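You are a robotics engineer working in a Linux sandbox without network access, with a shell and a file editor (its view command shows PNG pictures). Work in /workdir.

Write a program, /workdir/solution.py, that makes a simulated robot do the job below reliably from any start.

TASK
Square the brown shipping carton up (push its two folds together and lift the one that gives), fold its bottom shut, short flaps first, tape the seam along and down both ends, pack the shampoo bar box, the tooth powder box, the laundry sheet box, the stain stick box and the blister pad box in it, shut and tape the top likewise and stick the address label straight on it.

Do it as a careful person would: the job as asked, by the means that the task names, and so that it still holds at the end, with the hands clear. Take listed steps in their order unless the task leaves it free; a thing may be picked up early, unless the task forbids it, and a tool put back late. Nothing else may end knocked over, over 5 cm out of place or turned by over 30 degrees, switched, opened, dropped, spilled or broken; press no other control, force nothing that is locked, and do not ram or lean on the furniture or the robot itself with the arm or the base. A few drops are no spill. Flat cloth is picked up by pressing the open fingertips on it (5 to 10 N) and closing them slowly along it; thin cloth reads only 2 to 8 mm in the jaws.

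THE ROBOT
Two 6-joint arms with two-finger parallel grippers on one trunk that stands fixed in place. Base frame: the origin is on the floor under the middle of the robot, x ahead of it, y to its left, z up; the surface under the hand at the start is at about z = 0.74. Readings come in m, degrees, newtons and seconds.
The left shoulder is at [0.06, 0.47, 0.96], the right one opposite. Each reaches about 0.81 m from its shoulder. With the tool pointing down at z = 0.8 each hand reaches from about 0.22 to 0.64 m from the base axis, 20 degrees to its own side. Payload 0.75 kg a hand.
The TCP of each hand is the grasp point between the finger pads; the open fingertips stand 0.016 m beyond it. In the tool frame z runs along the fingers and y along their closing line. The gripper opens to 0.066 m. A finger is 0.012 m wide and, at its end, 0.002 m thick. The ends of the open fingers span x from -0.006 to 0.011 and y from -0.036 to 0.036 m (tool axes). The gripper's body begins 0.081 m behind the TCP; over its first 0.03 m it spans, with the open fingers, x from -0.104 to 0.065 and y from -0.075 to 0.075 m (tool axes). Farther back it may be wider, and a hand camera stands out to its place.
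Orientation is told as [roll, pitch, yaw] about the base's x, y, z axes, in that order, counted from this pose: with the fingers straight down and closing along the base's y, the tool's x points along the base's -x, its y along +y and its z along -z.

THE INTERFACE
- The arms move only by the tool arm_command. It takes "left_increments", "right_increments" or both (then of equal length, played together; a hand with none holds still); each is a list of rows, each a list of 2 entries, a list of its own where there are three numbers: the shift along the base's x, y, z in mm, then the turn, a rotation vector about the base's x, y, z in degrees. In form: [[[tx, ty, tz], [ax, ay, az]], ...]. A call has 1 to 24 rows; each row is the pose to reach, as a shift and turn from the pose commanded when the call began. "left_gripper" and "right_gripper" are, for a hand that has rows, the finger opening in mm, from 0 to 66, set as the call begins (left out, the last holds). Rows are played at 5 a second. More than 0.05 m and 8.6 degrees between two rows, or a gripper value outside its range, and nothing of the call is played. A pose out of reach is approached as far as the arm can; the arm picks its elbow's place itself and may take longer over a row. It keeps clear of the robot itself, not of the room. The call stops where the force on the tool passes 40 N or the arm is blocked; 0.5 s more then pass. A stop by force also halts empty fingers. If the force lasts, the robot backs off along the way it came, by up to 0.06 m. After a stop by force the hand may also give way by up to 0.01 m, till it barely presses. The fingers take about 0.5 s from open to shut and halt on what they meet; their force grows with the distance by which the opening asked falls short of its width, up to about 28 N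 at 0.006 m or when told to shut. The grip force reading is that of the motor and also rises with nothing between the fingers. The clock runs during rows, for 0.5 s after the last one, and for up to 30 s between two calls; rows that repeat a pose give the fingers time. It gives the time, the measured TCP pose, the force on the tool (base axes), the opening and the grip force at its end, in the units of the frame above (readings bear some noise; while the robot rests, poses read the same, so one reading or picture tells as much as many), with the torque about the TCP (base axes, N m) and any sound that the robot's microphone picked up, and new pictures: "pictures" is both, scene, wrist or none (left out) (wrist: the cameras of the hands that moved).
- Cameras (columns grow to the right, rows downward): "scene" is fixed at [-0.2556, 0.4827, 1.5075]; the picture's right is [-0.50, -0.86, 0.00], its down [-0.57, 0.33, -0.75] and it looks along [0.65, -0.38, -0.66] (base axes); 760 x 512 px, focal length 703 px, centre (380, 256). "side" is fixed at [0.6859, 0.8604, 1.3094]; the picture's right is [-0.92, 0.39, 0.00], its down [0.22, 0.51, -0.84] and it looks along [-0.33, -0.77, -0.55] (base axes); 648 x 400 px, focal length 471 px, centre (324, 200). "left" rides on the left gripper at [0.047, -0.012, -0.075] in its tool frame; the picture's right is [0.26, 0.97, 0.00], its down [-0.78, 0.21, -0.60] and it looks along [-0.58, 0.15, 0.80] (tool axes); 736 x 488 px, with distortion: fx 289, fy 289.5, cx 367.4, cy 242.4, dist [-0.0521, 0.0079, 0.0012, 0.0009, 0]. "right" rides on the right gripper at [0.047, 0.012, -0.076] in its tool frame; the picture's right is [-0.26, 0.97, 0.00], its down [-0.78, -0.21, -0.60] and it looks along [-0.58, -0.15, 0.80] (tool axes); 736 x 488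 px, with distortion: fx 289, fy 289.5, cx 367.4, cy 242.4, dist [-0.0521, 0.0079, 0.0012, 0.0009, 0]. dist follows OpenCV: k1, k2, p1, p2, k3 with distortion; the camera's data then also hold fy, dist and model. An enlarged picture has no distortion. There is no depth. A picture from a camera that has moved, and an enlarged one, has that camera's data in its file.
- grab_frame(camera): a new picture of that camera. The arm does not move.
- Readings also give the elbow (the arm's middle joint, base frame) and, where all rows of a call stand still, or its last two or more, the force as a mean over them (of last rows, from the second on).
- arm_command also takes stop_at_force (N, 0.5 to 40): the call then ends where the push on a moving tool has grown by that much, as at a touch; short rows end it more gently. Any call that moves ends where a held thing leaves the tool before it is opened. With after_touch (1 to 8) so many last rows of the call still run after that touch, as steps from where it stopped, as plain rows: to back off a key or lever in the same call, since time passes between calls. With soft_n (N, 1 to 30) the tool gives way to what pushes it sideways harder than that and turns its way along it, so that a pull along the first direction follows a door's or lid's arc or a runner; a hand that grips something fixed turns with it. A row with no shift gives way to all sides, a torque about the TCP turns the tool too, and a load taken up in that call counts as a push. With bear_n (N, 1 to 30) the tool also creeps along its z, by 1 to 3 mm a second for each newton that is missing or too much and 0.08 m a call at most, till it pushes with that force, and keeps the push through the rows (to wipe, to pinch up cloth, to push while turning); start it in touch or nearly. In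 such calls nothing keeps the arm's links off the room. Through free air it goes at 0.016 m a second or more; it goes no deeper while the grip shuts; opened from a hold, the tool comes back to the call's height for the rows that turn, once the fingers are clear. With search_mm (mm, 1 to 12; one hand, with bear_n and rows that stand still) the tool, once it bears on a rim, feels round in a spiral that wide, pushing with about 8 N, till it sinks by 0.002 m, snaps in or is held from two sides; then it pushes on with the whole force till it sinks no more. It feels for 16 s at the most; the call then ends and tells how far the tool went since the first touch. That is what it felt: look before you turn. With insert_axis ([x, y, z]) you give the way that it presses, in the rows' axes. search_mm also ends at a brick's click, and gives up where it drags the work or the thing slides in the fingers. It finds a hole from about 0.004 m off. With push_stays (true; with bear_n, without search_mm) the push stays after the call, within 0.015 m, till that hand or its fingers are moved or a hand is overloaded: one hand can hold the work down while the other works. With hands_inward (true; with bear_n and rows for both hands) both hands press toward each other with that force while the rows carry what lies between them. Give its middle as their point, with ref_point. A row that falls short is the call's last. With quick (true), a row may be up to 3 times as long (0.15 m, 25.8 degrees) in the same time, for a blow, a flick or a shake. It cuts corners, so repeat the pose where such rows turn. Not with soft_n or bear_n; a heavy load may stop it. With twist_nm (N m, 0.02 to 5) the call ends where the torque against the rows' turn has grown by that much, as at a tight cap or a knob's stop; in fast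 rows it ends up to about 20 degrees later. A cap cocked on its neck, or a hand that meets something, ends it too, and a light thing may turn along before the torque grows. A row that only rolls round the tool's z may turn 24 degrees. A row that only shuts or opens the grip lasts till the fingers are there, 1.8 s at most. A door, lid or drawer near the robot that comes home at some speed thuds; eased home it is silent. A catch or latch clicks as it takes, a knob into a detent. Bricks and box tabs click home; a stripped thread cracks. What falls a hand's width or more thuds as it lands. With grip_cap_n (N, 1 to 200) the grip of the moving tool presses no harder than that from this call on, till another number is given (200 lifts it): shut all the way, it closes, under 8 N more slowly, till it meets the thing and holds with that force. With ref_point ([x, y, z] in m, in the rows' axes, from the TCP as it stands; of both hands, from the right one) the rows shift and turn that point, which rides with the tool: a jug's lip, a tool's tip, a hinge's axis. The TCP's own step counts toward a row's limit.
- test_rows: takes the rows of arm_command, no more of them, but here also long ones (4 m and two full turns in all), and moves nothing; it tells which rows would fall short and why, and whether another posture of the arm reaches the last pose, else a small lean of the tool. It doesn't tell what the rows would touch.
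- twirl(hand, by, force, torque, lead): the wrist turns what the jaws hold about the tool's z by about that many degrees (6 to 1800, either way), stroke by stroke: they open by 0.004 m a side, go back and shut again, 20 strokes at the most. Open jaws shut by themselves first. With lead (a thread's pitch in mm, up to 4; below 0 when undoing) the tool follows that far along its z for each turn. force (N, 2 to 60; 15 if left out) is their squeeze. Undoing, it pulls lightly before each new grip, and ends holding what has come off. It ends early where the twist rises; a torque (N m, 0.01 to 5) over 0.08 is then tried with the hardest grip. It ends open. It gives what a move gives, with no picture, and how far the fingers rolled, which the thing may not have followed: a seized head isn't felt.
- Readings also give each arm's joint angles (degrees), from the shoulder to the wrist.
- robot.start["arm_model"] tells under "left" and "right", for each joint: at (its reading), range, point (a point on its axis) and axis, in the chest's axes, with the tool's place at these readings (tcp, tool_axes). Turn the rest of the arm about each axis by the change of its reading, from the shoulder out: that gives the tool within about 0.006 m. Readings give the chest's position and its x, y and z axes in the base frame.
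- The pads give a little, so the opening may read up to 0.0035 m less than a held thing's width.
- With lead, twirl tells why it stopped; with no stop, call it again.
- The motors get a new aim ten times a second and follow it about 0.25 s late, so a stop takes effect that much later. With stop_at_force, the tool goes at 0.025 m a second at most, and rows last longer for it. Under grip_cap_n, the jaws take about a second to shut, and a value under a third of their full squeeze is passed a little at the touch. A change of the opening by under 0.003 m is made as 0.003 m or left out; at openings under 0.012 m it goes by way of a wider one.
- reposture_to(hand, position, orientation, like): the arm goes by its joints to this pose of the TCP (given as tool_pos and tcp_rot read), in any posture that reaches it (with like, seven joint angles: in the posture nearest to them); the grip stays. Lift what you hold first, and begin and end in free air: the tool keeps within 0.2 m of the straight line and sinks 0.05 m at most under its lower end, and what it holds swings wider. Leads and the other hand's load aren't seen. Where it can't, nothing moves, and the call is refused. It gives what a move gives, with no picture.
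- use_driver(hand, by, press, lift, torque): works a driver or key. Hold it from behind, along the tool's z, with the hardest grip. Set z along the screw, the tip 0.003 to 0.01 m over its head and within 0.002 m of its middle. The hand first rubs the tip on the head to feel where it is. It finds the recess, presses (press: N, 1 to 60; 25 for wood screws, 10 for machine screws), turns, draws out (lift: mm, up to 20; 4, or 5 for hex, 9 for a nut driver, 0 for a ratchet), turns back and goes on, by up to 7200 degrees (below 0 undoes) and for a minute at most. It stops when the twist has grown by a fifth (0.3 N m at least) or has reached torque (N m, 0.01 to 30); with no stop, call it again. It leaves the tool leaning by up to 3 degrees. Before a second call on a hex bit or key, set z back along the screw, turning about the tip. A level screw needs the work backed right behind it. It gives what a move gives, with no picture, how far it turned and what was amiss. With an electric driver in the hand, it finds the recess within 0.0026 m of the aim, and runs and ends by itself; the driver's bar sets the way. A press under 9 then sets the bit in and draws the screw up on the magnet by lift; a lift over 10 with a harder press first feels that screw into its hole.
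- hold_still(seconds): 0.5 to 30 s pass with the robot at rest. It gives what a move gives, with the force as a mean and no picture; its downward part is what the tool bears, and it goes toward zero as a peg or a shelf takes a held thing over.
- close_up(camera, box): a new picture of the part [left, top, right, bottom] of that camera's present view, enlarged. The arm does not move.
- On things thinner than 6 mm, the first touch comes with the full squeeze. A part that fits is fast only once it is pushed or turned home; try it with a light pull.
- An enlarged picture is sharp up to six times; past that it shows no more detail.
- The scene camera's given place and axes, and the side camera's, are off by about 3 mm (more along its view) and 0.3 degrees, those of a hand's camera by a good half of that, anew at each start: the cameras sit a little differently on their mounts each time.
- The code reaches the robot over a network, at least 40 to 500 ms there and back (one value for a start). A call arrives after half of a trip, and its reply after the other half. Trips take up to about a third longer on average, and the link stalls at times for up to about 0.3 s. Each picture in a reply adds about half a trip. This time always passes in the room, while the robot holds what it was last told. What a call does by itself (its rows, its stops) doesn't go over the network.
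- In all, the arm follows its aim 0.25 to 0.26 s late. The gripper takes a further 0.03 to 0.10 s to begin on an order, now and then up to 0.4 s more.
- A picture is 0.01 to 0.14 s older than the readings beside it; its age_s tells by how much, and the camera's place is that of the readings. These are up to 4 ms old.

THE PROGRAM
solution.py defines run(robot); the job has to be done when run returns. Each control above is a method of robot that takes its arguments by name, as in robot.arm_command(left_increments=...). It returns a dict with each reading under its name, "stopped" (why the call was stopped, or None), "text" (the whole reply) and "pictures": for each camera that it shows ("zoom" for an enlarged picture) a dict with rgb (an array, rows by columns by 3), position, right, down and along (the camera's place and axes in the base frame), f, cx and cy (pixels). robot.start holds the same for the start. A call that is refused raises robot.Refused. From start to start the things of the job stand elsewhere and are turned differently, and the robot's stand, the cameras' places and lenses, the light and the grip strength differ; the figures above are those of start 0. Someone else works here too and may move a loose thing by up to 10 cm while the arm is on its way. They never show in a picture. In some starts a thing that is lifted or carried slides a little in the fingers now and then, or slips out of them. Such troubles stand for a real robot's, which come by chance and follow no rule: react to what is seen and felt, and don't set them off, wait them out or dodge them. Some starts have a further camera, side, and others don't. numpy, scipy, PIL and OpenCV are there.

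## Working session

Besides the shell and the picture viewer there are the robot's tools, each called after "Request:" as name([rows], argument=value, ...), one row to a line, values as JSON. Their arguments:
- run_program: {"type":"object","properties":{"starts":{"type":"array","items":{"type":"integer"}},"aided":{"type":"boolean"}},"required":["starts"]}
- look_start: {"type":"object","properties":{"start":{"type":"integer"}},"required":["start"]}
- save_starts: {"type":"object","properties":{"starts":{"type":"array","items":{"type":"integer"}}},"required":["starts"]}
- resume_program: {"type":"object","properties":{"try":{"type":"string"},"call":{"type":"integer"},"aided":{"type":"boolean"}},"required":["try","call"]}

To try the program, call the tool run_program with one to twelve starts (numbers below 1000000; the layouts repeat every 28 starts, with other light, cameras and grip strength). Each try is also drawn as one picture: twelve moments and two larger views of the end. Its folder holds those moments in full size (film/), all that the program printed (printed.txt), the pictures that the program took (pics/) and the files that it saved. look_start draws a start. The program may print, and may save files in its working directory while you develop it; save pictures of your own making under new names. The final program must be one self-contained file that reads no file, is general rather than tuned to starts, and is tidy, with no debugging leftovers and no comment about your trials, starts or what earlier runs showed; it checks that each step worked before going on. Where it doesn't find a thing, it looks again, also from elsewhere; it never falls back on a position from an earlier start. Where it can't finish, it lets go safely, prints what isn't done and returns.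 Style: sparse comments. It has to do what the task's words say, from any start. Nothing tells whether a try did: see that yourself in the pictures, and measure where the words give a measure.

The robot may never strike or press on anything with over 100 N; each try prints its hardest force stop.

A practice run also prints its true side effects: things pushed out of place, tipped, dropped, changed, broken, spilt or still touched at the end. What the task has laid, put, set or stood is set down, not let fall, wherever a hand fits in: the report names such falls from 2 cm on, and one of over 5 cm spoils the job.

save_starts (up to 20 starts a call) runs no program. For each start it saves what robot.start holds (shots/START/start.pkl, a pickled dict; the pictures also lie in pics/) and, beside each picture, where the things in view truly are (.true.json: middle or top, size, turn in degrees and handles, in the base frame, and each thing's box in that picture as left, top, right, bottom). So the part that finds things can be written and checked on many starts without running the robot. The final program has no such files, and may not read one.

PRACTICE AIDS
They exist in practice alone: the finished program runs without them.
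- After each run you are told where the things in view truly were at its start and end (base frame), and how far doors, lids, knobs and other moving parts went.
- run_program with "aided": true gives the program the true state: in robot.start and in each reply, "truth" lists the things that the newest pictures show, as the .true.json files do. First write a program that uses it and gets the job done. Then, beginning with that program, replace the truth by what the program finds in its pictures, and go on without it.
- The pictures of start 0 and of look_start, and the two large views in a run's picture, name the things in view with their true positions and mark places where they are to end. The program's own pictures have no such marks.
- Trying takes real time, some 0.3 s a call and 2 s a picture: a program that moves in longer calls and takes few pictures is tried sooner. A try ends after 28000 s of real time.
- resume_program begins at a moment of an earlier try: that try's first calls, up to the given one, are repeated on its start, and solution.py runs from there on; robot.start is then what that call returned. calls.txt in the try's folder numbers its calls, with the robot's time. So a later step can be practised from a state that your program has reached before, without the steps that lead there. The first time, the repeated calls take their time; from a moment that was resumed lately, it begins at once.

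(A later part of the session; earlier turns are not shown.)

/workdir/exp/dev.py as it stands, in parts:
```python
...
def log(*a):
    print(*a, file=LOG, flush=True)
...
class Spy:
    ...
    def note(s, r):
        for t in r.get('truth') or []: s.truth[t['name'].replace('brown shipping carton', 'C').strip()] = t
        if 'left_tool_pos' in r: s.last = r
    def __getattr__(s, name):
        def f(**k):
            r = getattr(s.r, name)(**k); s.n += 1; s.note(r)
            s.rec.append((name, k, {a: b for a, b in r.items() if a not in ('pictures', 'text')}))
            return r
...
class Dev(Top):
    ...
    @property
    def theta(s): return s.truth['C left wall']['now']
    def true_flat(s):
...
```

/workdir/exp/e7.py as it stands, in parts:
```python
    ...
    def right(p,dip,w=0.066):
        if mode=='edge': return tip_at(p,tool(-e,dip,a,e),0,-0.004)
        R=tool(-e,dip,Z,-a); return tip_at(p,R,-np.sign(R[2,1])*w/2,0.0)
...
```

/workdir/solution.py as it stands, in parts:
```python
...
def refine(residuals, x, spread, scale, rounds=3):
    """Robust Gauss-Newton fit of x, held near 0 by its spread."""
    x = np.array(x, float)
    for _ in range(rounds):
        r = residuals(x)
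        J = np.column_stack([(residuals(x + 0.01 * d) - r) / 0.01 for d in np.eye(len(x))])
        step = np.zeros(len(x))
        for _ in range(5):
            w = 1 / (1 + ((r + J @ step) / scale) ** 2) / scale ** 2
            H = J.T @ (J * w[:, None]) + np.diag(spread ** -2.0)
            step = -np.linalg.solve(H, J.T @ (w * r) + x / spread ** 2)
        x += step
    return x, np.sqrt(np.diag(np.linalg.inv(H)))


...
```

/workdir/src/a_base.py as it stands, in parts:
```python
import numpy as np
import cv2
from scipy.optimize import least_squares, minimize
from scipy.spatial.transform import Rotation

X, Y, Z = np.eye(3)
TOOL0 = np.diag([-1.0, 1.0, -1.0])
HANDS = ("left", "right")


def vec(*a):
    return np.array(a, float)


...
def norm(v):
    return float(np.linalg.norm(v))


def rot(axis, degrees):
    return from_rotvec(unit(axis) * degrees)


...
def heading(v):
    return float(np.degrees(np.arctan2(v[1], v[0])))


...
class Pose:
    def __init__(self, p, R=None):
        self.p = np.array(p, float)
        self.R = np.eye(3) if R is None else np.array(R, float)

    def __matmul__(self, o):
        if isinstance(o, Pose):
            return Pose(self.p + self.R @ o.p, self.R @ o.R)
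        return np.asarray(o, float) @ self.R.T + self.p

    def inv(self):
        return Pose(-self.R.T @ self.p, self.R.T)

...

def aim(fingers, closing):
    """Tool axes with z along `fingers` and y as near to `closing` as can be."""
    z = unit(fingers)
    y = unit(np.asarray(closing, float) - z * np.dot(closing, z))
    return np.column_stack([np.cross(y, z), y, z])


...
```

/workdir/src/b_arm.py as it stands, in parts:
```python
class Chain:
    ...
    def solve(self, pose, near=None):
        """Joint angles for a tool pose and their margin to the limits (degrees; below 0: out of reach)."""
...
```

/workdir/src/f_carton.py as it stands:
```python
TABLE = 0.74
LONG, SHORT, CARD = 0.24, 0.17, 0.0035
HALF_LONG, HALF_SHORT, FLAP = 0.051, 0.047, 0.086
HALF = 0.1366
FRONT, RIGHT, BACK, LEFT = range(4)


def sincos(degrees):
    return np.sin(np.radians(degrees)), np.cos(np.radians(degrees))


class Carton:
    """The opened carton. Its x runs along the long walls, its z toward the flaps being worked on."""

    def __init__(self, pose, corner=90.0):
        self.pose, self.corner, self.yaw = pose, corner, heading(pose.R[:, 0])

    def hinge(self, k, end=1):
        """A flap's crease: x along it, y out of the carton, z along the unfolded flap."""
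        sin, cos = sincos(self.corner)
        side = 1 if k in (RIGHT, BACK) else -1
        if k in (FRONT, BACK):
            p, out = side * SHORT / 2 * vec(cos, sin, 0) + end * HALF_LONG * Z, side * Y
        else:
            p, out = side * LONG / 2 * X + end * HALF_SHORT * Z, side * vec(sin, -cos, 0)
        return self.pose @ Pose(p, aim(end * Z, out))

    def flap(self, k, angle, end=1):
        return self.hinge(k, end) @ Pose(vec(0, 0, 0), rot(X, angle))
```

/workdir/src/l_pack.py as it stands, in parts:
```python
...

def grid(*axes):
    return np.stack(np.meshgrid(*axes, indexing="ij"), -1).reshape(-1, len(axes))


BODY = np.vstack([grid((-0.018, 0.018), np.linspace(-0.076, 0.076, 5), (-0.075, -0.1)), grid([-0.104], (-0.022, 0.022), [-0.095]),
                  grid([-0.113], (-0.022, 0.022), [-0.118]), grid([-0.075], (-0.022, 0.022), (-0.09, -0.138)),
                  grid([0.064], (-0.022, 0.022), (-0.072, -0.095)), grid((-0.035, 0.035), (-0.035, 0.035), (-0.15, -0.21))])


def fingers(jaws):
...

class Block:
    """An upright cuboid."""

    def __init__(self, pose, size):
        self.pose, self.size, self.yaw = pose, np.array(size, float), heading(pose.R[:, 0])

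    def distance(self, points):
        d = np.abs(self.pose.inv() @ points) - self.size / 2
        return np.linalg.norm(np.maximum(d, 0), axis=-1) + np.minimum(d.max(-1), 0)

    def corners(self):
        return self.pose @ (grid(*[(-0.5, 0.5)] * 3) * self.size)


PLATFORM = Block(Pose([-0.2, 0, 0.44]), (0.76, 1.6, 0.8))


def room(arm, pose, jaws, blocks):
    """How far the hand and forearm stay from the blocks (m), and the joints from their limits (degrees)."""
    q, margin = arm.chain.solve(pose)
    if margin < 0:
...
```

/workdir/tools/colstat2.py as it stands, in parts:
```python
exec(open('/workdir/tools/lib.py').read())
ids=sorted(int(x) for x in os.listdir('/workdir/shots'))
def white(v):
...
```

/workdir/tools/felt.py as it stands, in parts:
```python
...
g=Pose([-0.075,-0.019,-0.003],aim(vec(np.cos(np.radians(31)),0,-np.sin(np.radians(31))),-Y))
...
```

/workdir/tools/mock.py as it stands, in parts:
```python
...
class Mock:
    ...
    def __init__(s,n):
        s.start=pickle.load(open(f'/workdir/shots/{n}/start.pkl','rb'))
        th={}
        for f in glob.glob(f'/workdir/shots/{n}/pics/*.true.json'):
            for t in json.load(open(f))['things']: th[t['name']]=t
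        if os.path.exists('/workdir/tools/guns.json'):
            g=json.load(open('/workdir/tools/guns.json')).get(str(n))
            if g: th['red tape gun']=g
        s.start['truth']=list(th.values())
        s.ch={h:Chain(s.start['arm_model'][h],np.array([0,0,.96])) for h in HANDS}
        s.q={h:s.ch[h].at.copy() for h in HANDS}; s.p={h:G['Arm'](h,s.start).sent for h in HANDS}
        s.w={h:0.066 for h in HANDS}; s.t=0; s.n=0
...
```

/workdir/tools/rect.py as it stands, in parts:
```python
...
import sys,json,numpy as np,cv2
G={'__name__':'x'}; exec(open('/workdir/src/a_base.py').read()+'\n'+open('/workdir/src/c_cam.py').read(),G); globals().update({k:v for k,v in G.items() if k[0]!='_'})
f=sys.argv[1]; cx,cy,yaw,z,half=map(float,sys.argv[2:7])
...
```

View /workdir/view/m.png

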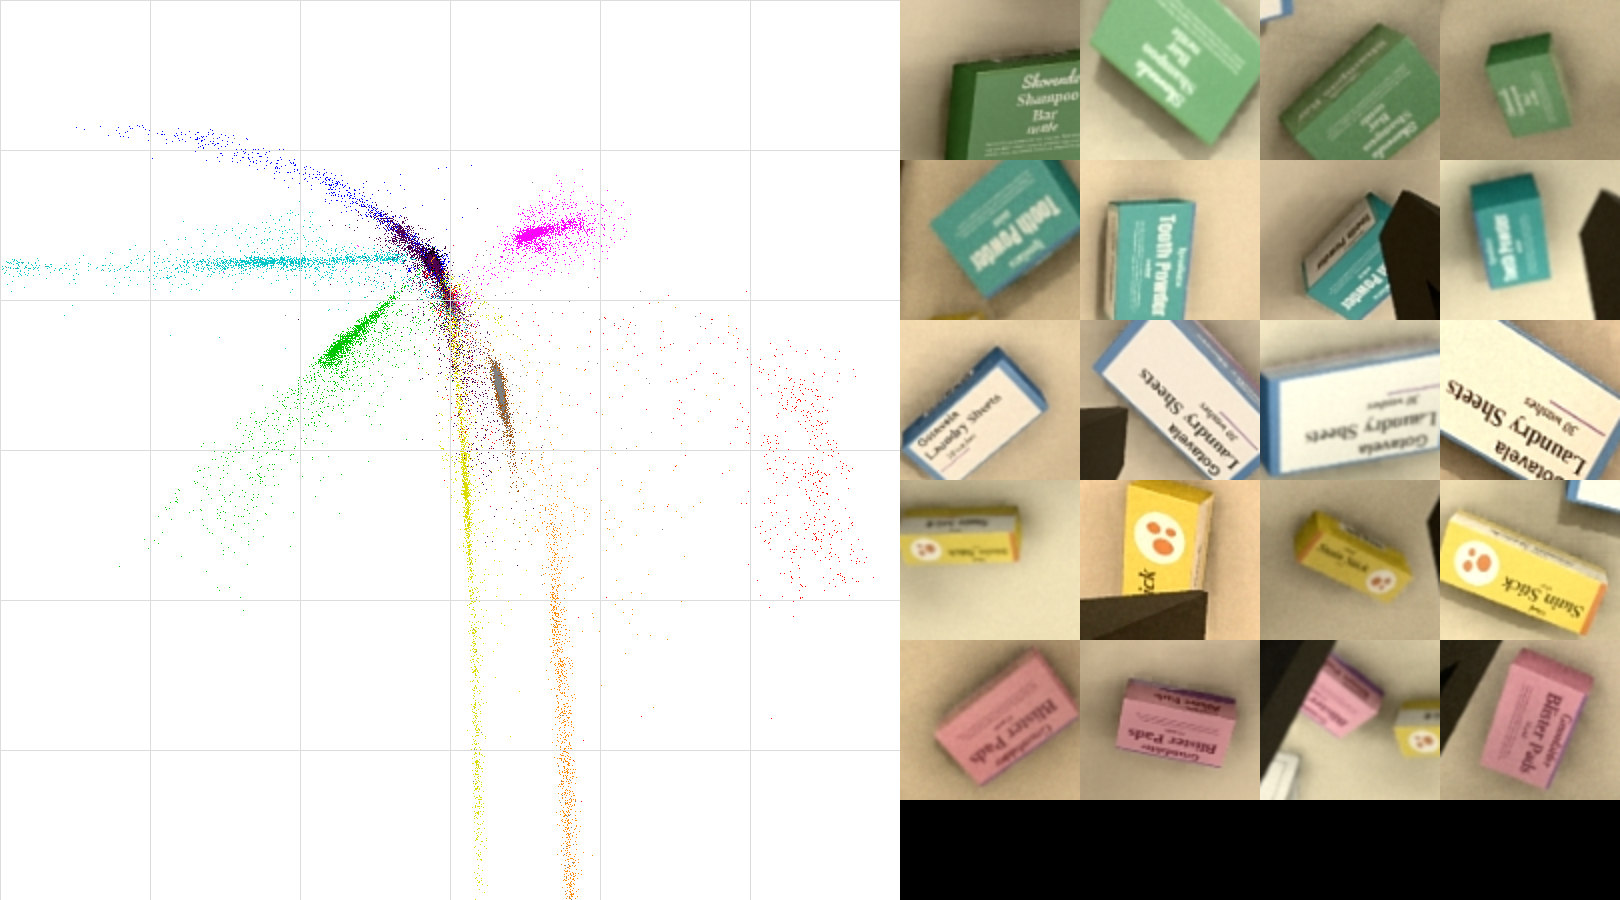

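```bash
cd /workdir; mkdir -p old && cp -r src old/src_059 && cp exp/dev.py old/dev_059.py
python - <<'E'
p='src/a_base.py'; s=open(p).read()
s=s.replace('''import numpy as np
import cv2
from scipy.optimize import least_squares, minimize
from scipy.spatial.transform import Rotation
''','''"""Erects a flat carton, tapes its bottom, packs five boxes, tapes its top and labels it."""
from functools import cached_property

import cv2
import numpy as np
from scipy.spatial import cKDTree
from scipy.spatial.transform import Rotation
''').replace('''HANDS = ("left", "right")
''','''HANDS = ("left", "right")
TABLE = 0.74
''').replace('''def rot(axis''','''def grid(*axes):
    return np.stack(np.meshgrid(*axes, indexing="ij"), -1).reshape(-1, len(axes))


def sincos(degrees):
    return np.sin(np.radians(degrees)), np.cos(np.radians(degrees))


def rot(axis''').replace('''        self.R = np.eye(3) if R is None else np.array(R, float)
''','''        self.R = np.eye(3) if R is None else np.array(R, float)

    @property
    def yaw(self):
        return heading(self.R[:, 0])
''').replace('''def aim(fingers''','''def level(x, y, z, yaw):
    return Pose((x, y, z), rot(Z, yaw))


def aim(fingers''')
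s+='''

class Block:
    """A cuboid."""

    CORNERS = grid(*[(-0.5, 0.5)] * 3)

    def __init__(self, pose, size):
        self.pose, self.size = pose if isinstance(pose, Pose) else Pose(pose), np.array(size, float)

    def at(self, frame):
        return Block(frame @ self.pose, self.size)

    def distance(self, points):
        d = np.abs((points - self.pose.p) @ self.pose.R) - self.size / 2
        return np.linalg.norm(np.maximum(d, 0), axis=-1) + np.minimum(d.max(-1), 0)

    def corners(self):
        return self.pose @ (self.CORNERS * self.size)
'''
open(p,'w').write(s)
E
cat > src/c_cam.py <<'E'
BARE, WHITE, BROWN, ORANGE, RED, YELLOW, GREEN, TEAL, BLUE, PINK, DARK, UNSEEN = range(12)


def hue_chart():
    """The colour class by log(red / green) and log(blue / green), counted from the bare table's."""
    lines = [((0, 0), (0.015, -0.07)), ((-0.05, 0.12), (-0.1, 0.17)), ((0.15, -0.22), (0.22, -0.56)), ((0.33, -0.7), (0.45, -2.9)),
             ((0.75, -0.1), (1.4, -1.1)), ((0.04, -0.4), (0.12, -2.9)), ((-0.24, -0.07), (-1, -0.85)), ((-0.32, 0.13), (-1.9, 0.1)),
             ((-0.24, 0.3), (-1.2, 0.7)), ((0.2, 0.18), (0.5, 0.3))]
    tree = cKDTree(np.vstack([np.linspace(a, b, 60) for a, b in lines]))
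    return (tree.query(grid(np.arange(-200, 200), np.arange(-300, 100)) / 100)[1] // 60).astype(np.uint8).reshape(400, 400)


HUES = hue_chart()


def weigh(*pairs):
    """Per colour class: how much it speaks for a thing or against it."""
    weights = np.zeros(12, np.float32)
    for kinds, weight in pairs:
        weights[np.array(kinds)] = weight
    return weights


class View:
    """A picture without distortion, with its camera."""

    def __init__(self, picture, name):
        self.name, self.rgb = name, np.asarray(picture["rgb"])
        self.told = Pose(picture["position"], Rotation.from_matrix(np.column_stack([picture[k] for k in ("right", "down", "along")])).as_matrix())
        self.f, self.c = vec(picture["f"], picture.get("fy", picture["f"])), vec(picture["cx"], picture["cy"])
        self.size = vec(self.rgb.shape[1], self.rgb.shape[0])
        self.pose, self.arm, self.table = self.told, None, vec(204, 188, 157)
        if np.any(picture.get("dist")):
            K = np.array([[self.f[0], 0, self.c[0]], [0, self.f[1], self.c[1]], [0, 0, 1]])
            self.rgb = cv2.undistort(self.rgb, K, np.array(picture["dist"], float))

    def depth(self, points):
        return (points - self.pose.p) @ self.pose.R[:, 2]

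    def project(self, points, pose=None):
        pose = pose or self.pose
        p = (np.asarray(points, float) - pose.p) @ pose.R
        return np.clip(p[..., :2] / np.maximum(p[..., 2:], 1e-4), -9, 9) * self.f + self.c

    def sample(self, image, pixels, outside=0, how=cv2.INTER_LINEAR):
        px = np.asarray(pixels, np.float32)
        flat = px.reshape(-1, px.shape[-2], 2)
        got = cv2.remap(image, flat[..., 0], flat[..., 1], how, borderMode=cv2.BORDER_CONSTANT, borderValue=outside)
        return got.reshape(px.shape[:-1] + image.shape[2:])

    def kinds_at(self, points):
        return self.sample(self.kinds, self.project(points), UNSEEN, cv2.INTER_NEAREST)

    @cached_property
    def logs(self):
        return np.log(cv2.GaussianBlur(self.rgb.astype(np.float32), (0, 0), 0.6) + 4)

    @cached_property
    def kinds(self):
        f = self.logs - np.log(self.table + 4).astype(np.float32)
        a, b = (np.clip(100 * (f[..., k] - f[..., 1]) + zero + 0.5, 0, 399).astype(int) for k, zero in ((0, 200), (2, 300)))
        kinds = HUES[a, b]
        dimmest = vec(-0.85, -0.7, -1.2, -1.2, -1.2, -1.1, -1.3, -1.1, -0.85, -1.1)
        return np.where(f.max(2) < dimmest[kinds], np.uint8(DARK), kinds)


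def table_colour(views):
    """The commonest pale colour on the table's plane."""
    spots = grid(np.arange(0.3, 0.66, 0.01), np.arange(-0.6, 0.6, 0.01), [TABLE])
    f = np.vstack([v.sample(v.logs, v.project(spots)) for v in views])
    hue = f[:, [0, 2]] - f[:, 1:2]
    pale = (f[:, 1] > 4.5) & (np.abs(hue - (0.07, -0.19)) < (0.11, 0.12)).all(1)
    if pale.sum() < 30:
        return views[0].table
    f, hue = f[pale], hue[pale]
    crowd = cKDTree(hue).query_ball_point(hue[::7], 0.02, return_length=True)
    return np.exp(np.median(f[np.abs(hue - hue[::7][crowd.argmax()]).max(1) < 0.03], 0)) - 4
E
cat > src/e_fit.py <<'E'
def refine(residuals, x, spread, scale, rounds=2):
    """Robust Gauss-Newton fit of x, held near 0 by its spread."""
    x = np.array(x, float)
    for _ in range(rounds):
        r = residuals(x)
        J = np.column_stack([(residuals(x + 0.01 * d) - r) / 0.01 for d in np.eye(len(x))])
        step = np.zeros(len(x))
        for _ in range(5):
            w = 1 / (1 + ((r + J @ step) / scale) ** 2) / scale ** 2
            H = J.T @ (J * w[:, None]) + np.diag(spread ** -2.0)
            step = -np.linalg.solve(H, J.T @ (w * r) + x / spread ** 2)
        x += step
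    return x, np.sqrt(np.diag(np.linalg.inv(H)))


class Outline:
    """Points on the edges of some blocks, and where pictures show the rim of their silhouette."""

    def __init__(self, blocks, weights, spacing):
        self.weights, rows = weights, []
        for k, block in enumerate(blocks):
            for axis, bit in enumerate((4, 2, 1)):
                n = round(block.size[axis] / spacing)
                rows += [(8 * k + a, 8 * k + a + bit, (i + 0.5) / n) for a in range(8) if not a & bit for i in range(n)]
        self.a, self.b, self.s = map(np.array, zip(*rows))

    def points(self, blocks):
        corners = np.vstack([b.corners() for b in blocks])
        return corners[self.a] + self.s[:, None] * (corners[self.b] - corners[self.a])

    def rim(self, view, blocks):
        """Which points lie on the silhouette's rim, their pixels, outward normals and pixels per mm."""
        corners, points = np.vstack([b.corners() for b in blocks]), self.points(blocks)
        both, part = np.vstack([points, corners]), np.r_[self.a, :len(corners)] // 8
        depth, px = view.depth(both), view.project(both)
        mask = np.zeros(view.rgb.shape[:2], np.uint8)
        for k in range(len(blocks)):
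            hull = px[(part == k) & (depth > 0.02)]
            if len(hull) > 2:
                cv2.fillConvexPoly(mask, cv2.convexHull((16 * hull).astype(np.int32)), 1, shift=4)
        px, depth = px[:len(points)], depth[:len(points)]
        t = view.project(points + 0.01 * (corners[self.b] - corners[self.a])) - px
        n = t[:, ::-1] * (1, -1) / (np.linalg.norm(t, axis=1, keepdims=True) + 1e-9)
        side = np.subtract(*(view.sample(mask, px + d * n, 9, cv2.INTER_NEAREST).astype(int) for d in (-1.7, 1.7)))
        k = np.nonzero((np.abs(side) == 1) & (depth > 0.04))[0]
        return k, px[k], n[k] * side[k, None], view.f[0] / depth[k] / 1000

    def across(self, view, px, n, steps):
        return self.weights[view.sample(view.kinds, px[:, None] + steps[..., None] * n[:, None], UNSEEN, cv2.INTER_NEAREST)]

    def find(self, view, blocks, reach):
        """Look across the rim, as far as `reach` mm, for where the thing's colours give way to others."""
        k, px, n, zoom = self.rim(view, blocks)
        if not len(k):
            return k, px, n, zoom
        pitch = np.maximum(reach * zoom, 3)[:, None] / 12
        steps = np.arange(-19.5, 20) * pitch
        total = np.cumsum(self.across(view, px, n, steps), 1)
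        inner, outer = (total[:, 6:-6] - total[:, :-12]) / 6, (total[:, 12:] - total[:, 6:-6]) / 6
        places = steps[:, 6:-6] + pitch / 2
        best, rows = ((inner - outer) * (1 - 0.4 * (places / pitch / 14) ** 2)).argmax(1), np.arange(len(k))
        good = (inner[rows, best] > 0.45) & (outer[rows, best] < -0.45)
        return k[good], (px + places[rows, best, None] * n)[good], n[good], zoom[good]

    def agreement(self, views, blocks):
        """The share of the rim in sight that the pictures bear out, and how many points do."""
        good = bad = 0
        for view in views:
            k, px, n, zoom = self.rim(view, blocks)
            if len(k):
                inner, outer = self.across(view, px, n, np.maximum(4 * zoom, 2.5)[:, None] * (-1, 1)).T
                good, bad = good + np.sum((inner > 0) & (outer < 0)), bad + np.sum((inner < 0) | (outer > 0.9))
        return good / (good + bad + 3), good


class Fit:
    """A shape, given as blocks by its parameters, fitted to its silhouettes. Each camera may be a little off."""

    def __init__(self, views, shape, spread, weights, reach=25, spacing=0.012):
        outline, m = Outline(shape(np.zeros(len(spread))), weights, spacing), len(spread)
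        spread = np.r_[spread, np.repeat([v.slack for v in views], 2)]
        x = np.zeros(len(spread))
        for far in [reach] + [r for r in (40, 25, 15, 9, 5, 4) if r <= reach]:
            blocks = shape(x[:m])
            seen = [outline.find(v, blocks, far) for v in views]
            points = outline.points(blocks)
            slopes = np.array([(outline.points(shape(x[:m] + 0.1 * d)) - points) / 0.1 for d in np.eye(m)])

            def residuals(y, x=x):
                moved = points + np.tensordot(y[:m] - x[:m], slopes, 1)
                return np.concatenate([((v.project(moved[k]) - px) * n).sum(1) / zoom + n @ off
                                       for v, (k, px, n, zoom), off in zip(views, seen, y[m:].reshape(-1, 2))])

            x, doubt = refine(residuals, x, spread, max(far / 3, 1.5), 1)
        self.x, self.doubt = x[:m], doubt[:m]
        self.share, self.support = outline.agreement(views, shape(self.x))


class Plan:
    """The table from above, in cells."""

    CELL = 0.004
    XS, YS = np.arange(0.12, 0.92, CELL), np.arange(-0.8, 0.8, CELL)

    @classmethod
    def spots(cls, z):
        return grid(cls.XS, cls.YS, [z]).reshape(len(cls.XS), -1, 3)

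    @classmethod
    def evidence(cls, views, weights, z):
        votes = np.array([weights[v.kinds_at(cls.spots(z))] for v in views])
        return (votes.sum(0) / (np.count_nonzero(votes, axis=0) + 0.5)).astype(np.float32)

    @classmethod
    def search(cls, evidence, blocks, yaws, count=1, ring=0.012):
        """The likeliest places (x, y, yaw) for the footprint of the blocks."""
        half = int((max(np.linalg.norm(b.corners()[:, :2], axis=1).max() for b in blocks) + ring) / cls.CELL) + 1
        span, scores = cls.CELL * np.arange(-half, half + 1), []
        for yaw in yaws:
            cells = grid(span, span, [0]) @ rot(Z, yaw)
            gap = np.min([b.distance(cells + b.pose.p[2] * Z) for b in blocks], 0).reshape(len(span), -1)
            inside, around = gap <= 0, (gap > 0) & (gap < ring)
            scores.append(cv2.filter2D(evidence, -1, (inside / inside.sum() - 0.5 * around / around.sum()).astype(np.float32), borderType=cv2.BORDER_CONSTANT))
        best, turn, places = np.max(scores, 0), np.argmax(scores, 0), []
        for _ in range(count):
            i, j = np.unravel_index(best.argmax(), best.shape)
            places.append((cls.XS[i], cls.YS[j], yaws[turn[i, j]]))
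            best[max(i - 10, 0):i + 11, max(j - 10, 0):j + 11] = -9
        return places

    @classmethod
    def read(cls, chart, points):
        i, j = (np.clip(np.rint((points[..., k] - axis[0]) / cls.CELL).astype(int), 0, len(axis) - 1) for k, axis in enumerate((cls.XS, cls.YS)))
        return chart[i, j]
E
cat > tools/lib.py <<'E'
import sys,pickle,json,glob,os,time,numpy as np
for f in sorted(glob.glob('/workdir/src/*.py')):
    if os.path.basename(f)[0]<=os.environ.get('UPTO','z'): exec(compile(open(f).read(),f,'exec'))
np.set_printoptions(precision=2,suppress=True,linewidth=220)
PAL=np.array([(170,200,210),(255,255,255),(40,90,150),(0,140,255),(0,0,255),(0,255,255),(0,200,0),(200,200,0),(255,0,0),(255,0,255),(30,30,30),(90,90,90)],np.uint8)
def load(path):
    path=path.replace('.png','').replace('.json','')
    p=json.load(open(path+'.json')); p['rgb']=cv2.imread(path+'.png')[...,::-1].copy()
    return View(p,path.split('_')[-1])
def draw(v,blocks,img=None,col=(0,0,255),scale=1):
    if img is None: img=cv2.resize(v.rgb[...,::-1],None,fx=scale,fy=scale,interpolation=cv2.INTER_CUBIC)
    for b in blocks:
        c=b.corners()
        if v.depth(c).min()<0.01: continue
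        px=np.round(((v.project(c)+0.5)*scale-0.5)*16).astype(np.int32)
        for a in range(8):
            for bit in(1,2,4):
                if not a&bit: cv2.line(img,tuple(px[a].tolist()),tuple(px[a+bit].tolist()),col,1,cv2.LINE_AA,4)
    return img
def tile(imgs,cols,path='/workdir/view/m.png',scale=1):
    if scale!=1: imgs=[cv2.resize(i,None,fx=scale,fy=scale,interpolation=cv2.INTER_AREA) for i in imgs]
    h=max(i.shape[0] for i in imgs); w=max(i.shape[1] for i in imgs); rows=-(-len(imgs)//cols)
    out=np.zeros((rows*h,cols*w,3),np.uint8)
    for k,i in enumerate(imgs): out[k//cols*h:k//cols*h+i.shape[0],k%cols*w:k%cols*w+i.shape[1]]=i
    cv2.imwrite(path,out)
IDS=sorted(int(x) for x in os.listdir('/workdir/shots'))
def truth(n):
    th={}
    for m in IDS:
        if m%28==n%28:
            for f in glob.glob(f'/workdir/shots/{m}/pics/*.true.json'):
                for t in json.load(open(f))['things']: th[t['name'].replace('brown shipping carton','C').strip()]=t
    return th
def start(n): return pickle.load(open(f'/workdir/shots/{n}/start.pkl','rb'))
def start_views(n,cams=('scene','side')):
    out=[]
    for k in cams:
        v=View(start(n)['pictures'][k],k); v.table=table_colour([v]); v.slack=5 if k in('scene','side') else 20; out.append(v)
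    return out
def flat_from(th):
    if 'C' in th: t=th['C']; return Pose([*t['centre'][:2],0.74],rot(Z,t['yaw']))
    t=th['C left wall']; R=rot(Z,heading(t['axis'])+90); return Pose(vec(*t['centre'][:2],0.74)+0.035*R[:,0],R)
def flat_of(n): return flat_from(truth(n))
E
cat > /tmp/t.py <<'E'
exec(open('/workdir/tools/lib.py').read())
ims=[]
for n,cams in ((7,('scene','left')),(26,('scene','right')),(15,('side','right')),(11,('scene','side'))):
    for v in start_views(n,cams): ims+=[v.rgb[...,::-1],PAL[v.kinds]]
tile(ims,4,scale=0.55)
E
UPTO=e python /tmp/t.py
```

```text
(no output)
```

View /workdir/view/m.png

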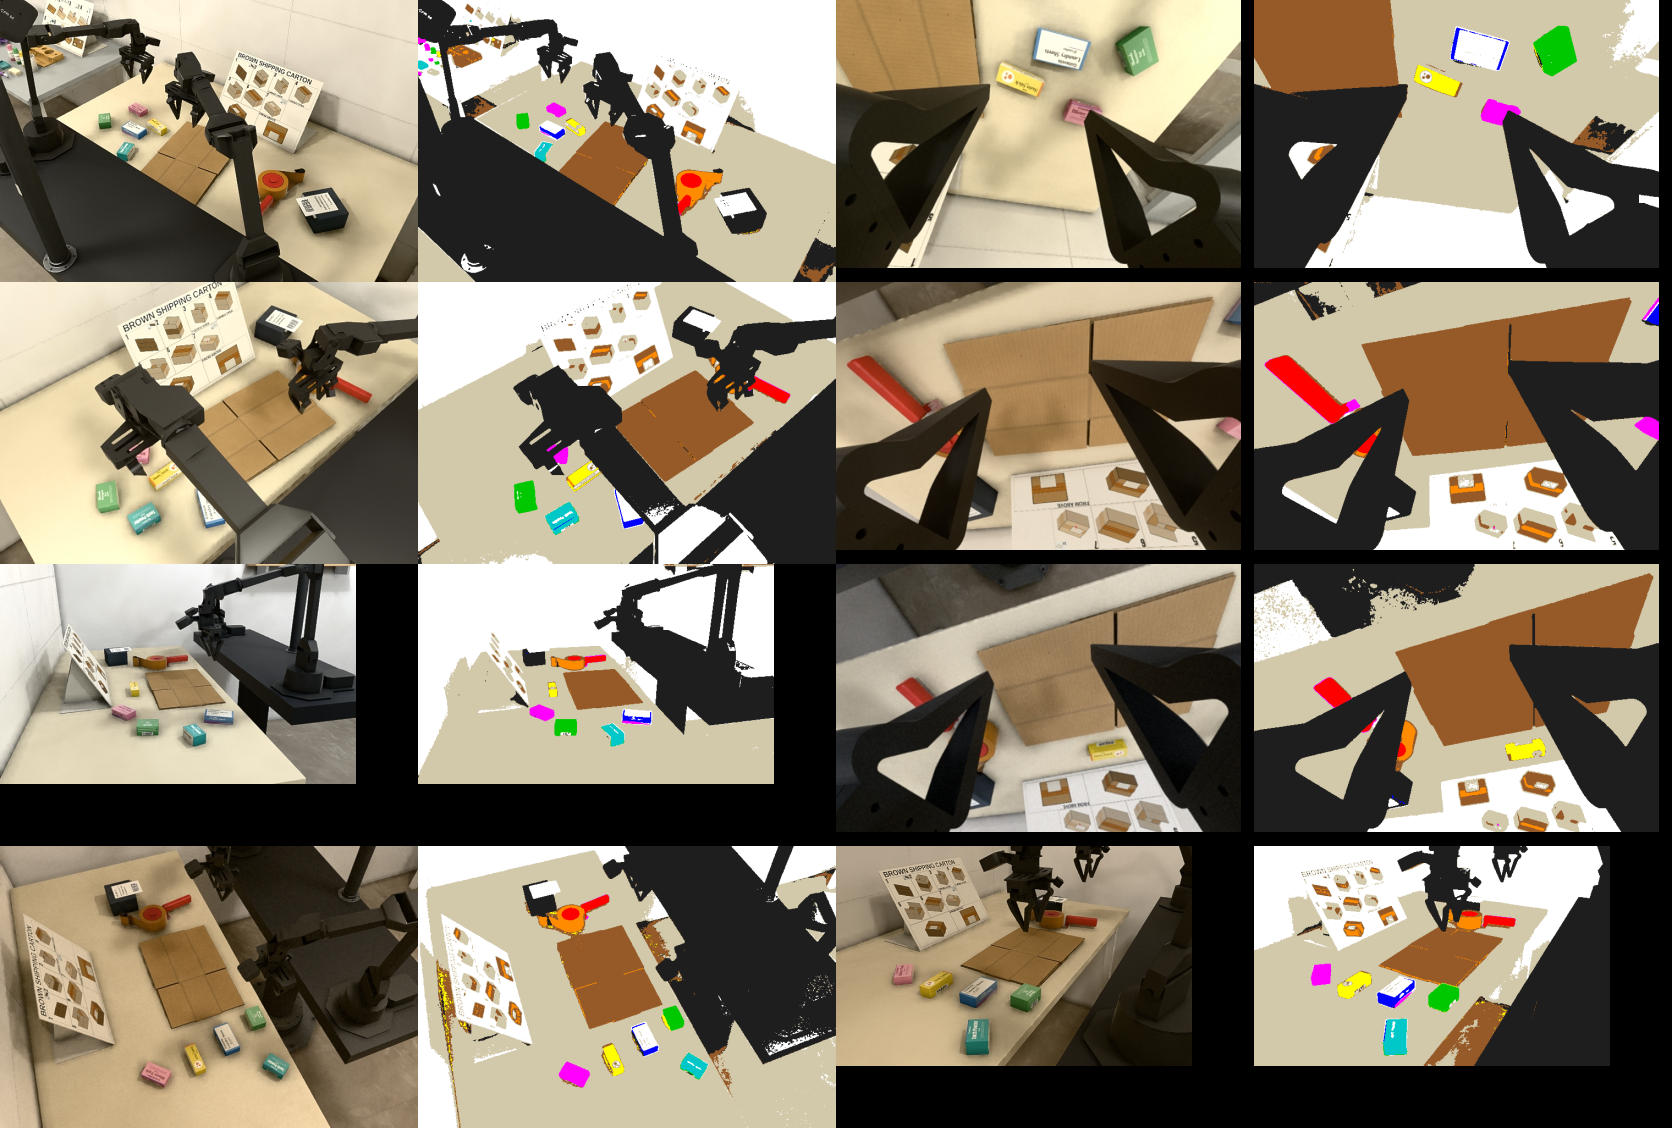

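```bash
cd /workdir; cat > src/f_things.py <<'E'
LONG, SHORT, CARD = 0.24, 0.17, 0.0035
HALF_LONG, HALF_SHORT, FLAP, HALF = 0.051, 0.047, 0.086, 0.1366
TOP = HALF_LONG + CARD
FRONT, RIGHT, BACK, LEFT = range(4)
FLAT = Block((0, 0, 0.0062), (LONG + SHORT + 0.002, 2 * HALF - 0.002, 0.0085))
BOXES = {"shampoo bar": (GREEN, (0.07, 0.05, 0.034)), "tooth powder": (TEAL, (0.07, 0.045, 0.036)), "laundry sheet": (BLUE, (0.1, 0.052, 0.03)),
         "stain stick": (YELLOW, (0.095, 0.034, 0.032)), "blister pad": (PINK, (0.08, 0.048, 0.026))}
LABEL = Block((0, 0, 0), (0.114, 0.076, 0.0004))
FEEDER = Block((0.026, 0, -0.038), (0.118, 0.12, 0.075))
CARDBOARD = weigh(([BROWN], 1), ([ORANGE], 0.8), ([BARE, WHITE], -1), ([GREEN, TEAL, BLUE, PINK], -0.7))
GUN_COLOURS = weigh(([RED, ORANGE], 1), ([PINK], 0.5), ([BARE, WHITE], -1), ([BROWN], -0.7))


def gun_parts(x=np.zeros(9)):
    x = np.array(x) / 1000
    roll = [Block(level(0.047 + x[0], 0.005 + x[1], 0.003, a), (0.108 + x[2], 0.021, 0.05)) for a in np.arange(0, 180, 22.5)]
    return [Block((-0.09 + x[3], -0.019 + x[4], -0.003 + x[5]), vec(0.13, 0.028, 0.03) + x[6:9]), Block(level(0.107, -0.014, 0.003, -52), (0.085, 0.004, 0.048))] + roll


def nudged(pose, x):
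    return Pose(pose.p + vec(x[0], x[1], 0) / 1000, rot(Z, x[2]) @ pose.R)


def place(views, blocks, weights, guess, reach=25, spacing=0.01):
    """Slide and turn a thing on the table till it fits the pictures."""
    fit = Fit(views, lambda x: [b.at(nudged(guess, x)) for b in blocks], vec(40, 40, 25), weights, reach, spacing)
    fit.pose = nudged(guess, fit.x)
    return fit
E
cat > /tmp/t.py <<'E'
exec(open('/workdir/tools/lib.py').read())
ims=[]
for f in sorted(glob.glob('runs/057_start9/pics/*right.png'))[-2:]:
    v=load(f); print(f)
    G=level(0.582,-0.243,0.769,12) if not ims else level(0.582,-0.24,0.769,15)
    best=None
    v.table=table_colour([v]); v.slack=0.1
    fit=place([v],gun_parts(),GUN_COLOURS,G,40); print(fit.x,fit.share,fit.support)
    ims+=[draw(v,[b.at(fit.pose) for b in gun_parts()],col=(255,0,0)),PAL[v.kinds]]
v=load(sorted(glob.glob('runs/057_start9/pics/*zoom.png'))[-3]); v.table=vec(204,182,150); v.slack=.1
fit=place([v],gun_parts(),GUN_COLOURS,level(0.582,-0.243,0.769,12)); print(fit.x)
ims+=[draw(v,[b.at(fit.pose) for b in gun_parts()],col=(255,0,0)),PAL[v.kinds]]
tile(ims,2)
print({n:(t['centre'],t['size'],t['yaw'],t['handles']) for n in (10,11,23) for t in [truth(n)['red tape gun']]}); print([n for n in range(28) if 'red tape gun' in truth(n)])
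E
rm src/f_carton.py; UPTO=f python /tmp/t.py
```

```text
runs/057_start9/pics/434_right.png
[-18.48  13.6   -2.92] 0.5714285714285714 64
runs/057_start9/pics/486_right.png
[-10.14  22.34  -9.03] 0.6666666666666666 6
[-15.63   3.23   6.37]
{10: ([0.491, -0.158, 0.769], [0.307, 0.125, 0.058], 17.0, [[0.406, -0.202, 0.769]]), 11: ([0.517, -0.241, 0.769], [0.307, 0.125, 0.058], 10.0, [[0.428, -0.274, 0.769]]), 23: ([0.44, -0.284, 0.769], [0.307, 0.125, 0.058], -3.0, [[0.345, -0.297, 0.769]])}
[2, 10, 11, 13, 14, 16, 23, 24, 27]
```

View /workdir/view/m.png

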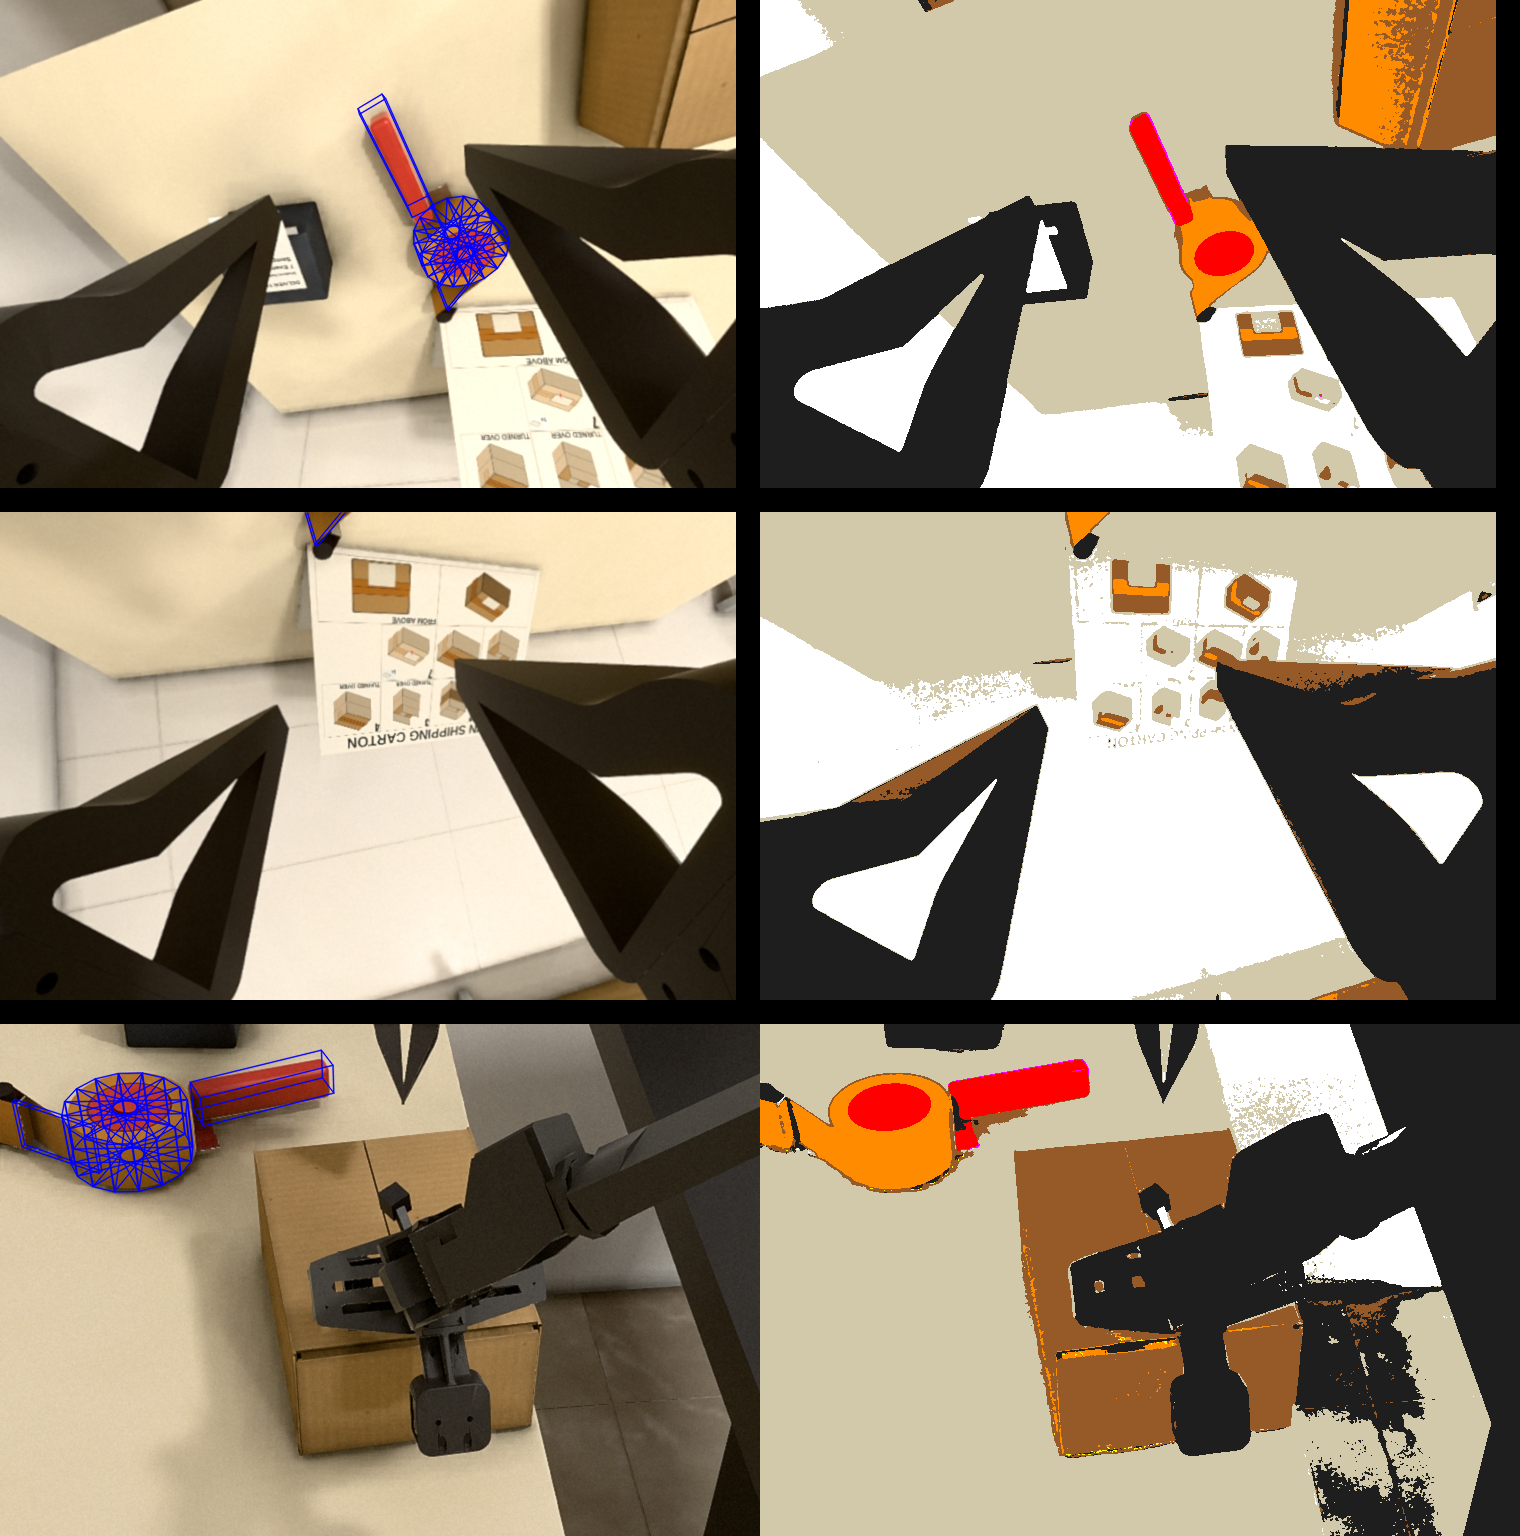

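```bash
cd /workdir; cat > /tmp/t.py <<'E'
exec(open('/workdir/tools/lib.py').read())
views=[]
for n in IDS:
    t=truth(n).get('red tape gun')
    if t:
        G=level(*t['centre'],t['yaw'])
        for v in start_views(n): v.pose=G.inv()@v.pose; views.append(v)
def parts(x):
    x=np.array(x); m=x/1000
    roll=[Block(level(0.047+m[0],0.005+m[1],0.003,a),(0.108+m[2],0.021,0.05+m[9])) for a in np.arange(0,180,22.5)]
    return [Block(level(-0.09+m[3],-0.019+m[4],-0.003+m[5],x[10]),vec(0.12,0.024,0.03)+m[6:9]),Block(level(0.107+m[11],-0.014+m[12],0.003,-52+x[13]),(0.075,0.004,0.048))]+roll
f=Fit(views,parts,np.full(14,10.),GUN_COLOURS,15,0.008); print(len(views),f.x,f.doubt,f.share,f.support)
for b in parts(f.x)[:3]: print(np.round(b.pose.p*1000,1),b.pose.yaw,np.round(b.size*1000,1))
ims=[]
for v in sorted(views,key=lambda v:norm(v.pose.p)/v.f[0])[:12]:
    v.slack=0.1; g=place([v],parts(f.x),GUN_COLOURS,Pose((0,0,0)),15)
    u,r=(v.project(vec(0,0,0))*3).astype(int); im=draw(v,[b.at(g.pose) for b in parts(f.x)[:3]],col=(255,0,0),scale=3); ims.append(im[max(r-130,0):r+130,max(u-220,0):u+220])
tile(ims,4,scale=0.8)
E
UPTO=f python /tmp/t.py
```

```text
30 [-11.42   7.19  -7.02   1.92   3.47   7.47   9.31  -5.91   2.01  -5.42   0.95  15.66 -12.09   7.39] [0.92 1.25 0.16 0.91 1.25 0.14 0.26 0.4  0.25 0.18 0.23 0.94 1.28 0.41] 0.611336032388664 2567
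[-88.1 -15.5   4.5] 0.949883332311907 [129.3  18.1  32. ]
[122.7 -26.1   3. ] -44.607086151567216 [75.  4. 48.]
[35.6 12.2  3. ] 0.0 [101.   21.   44.6]
```

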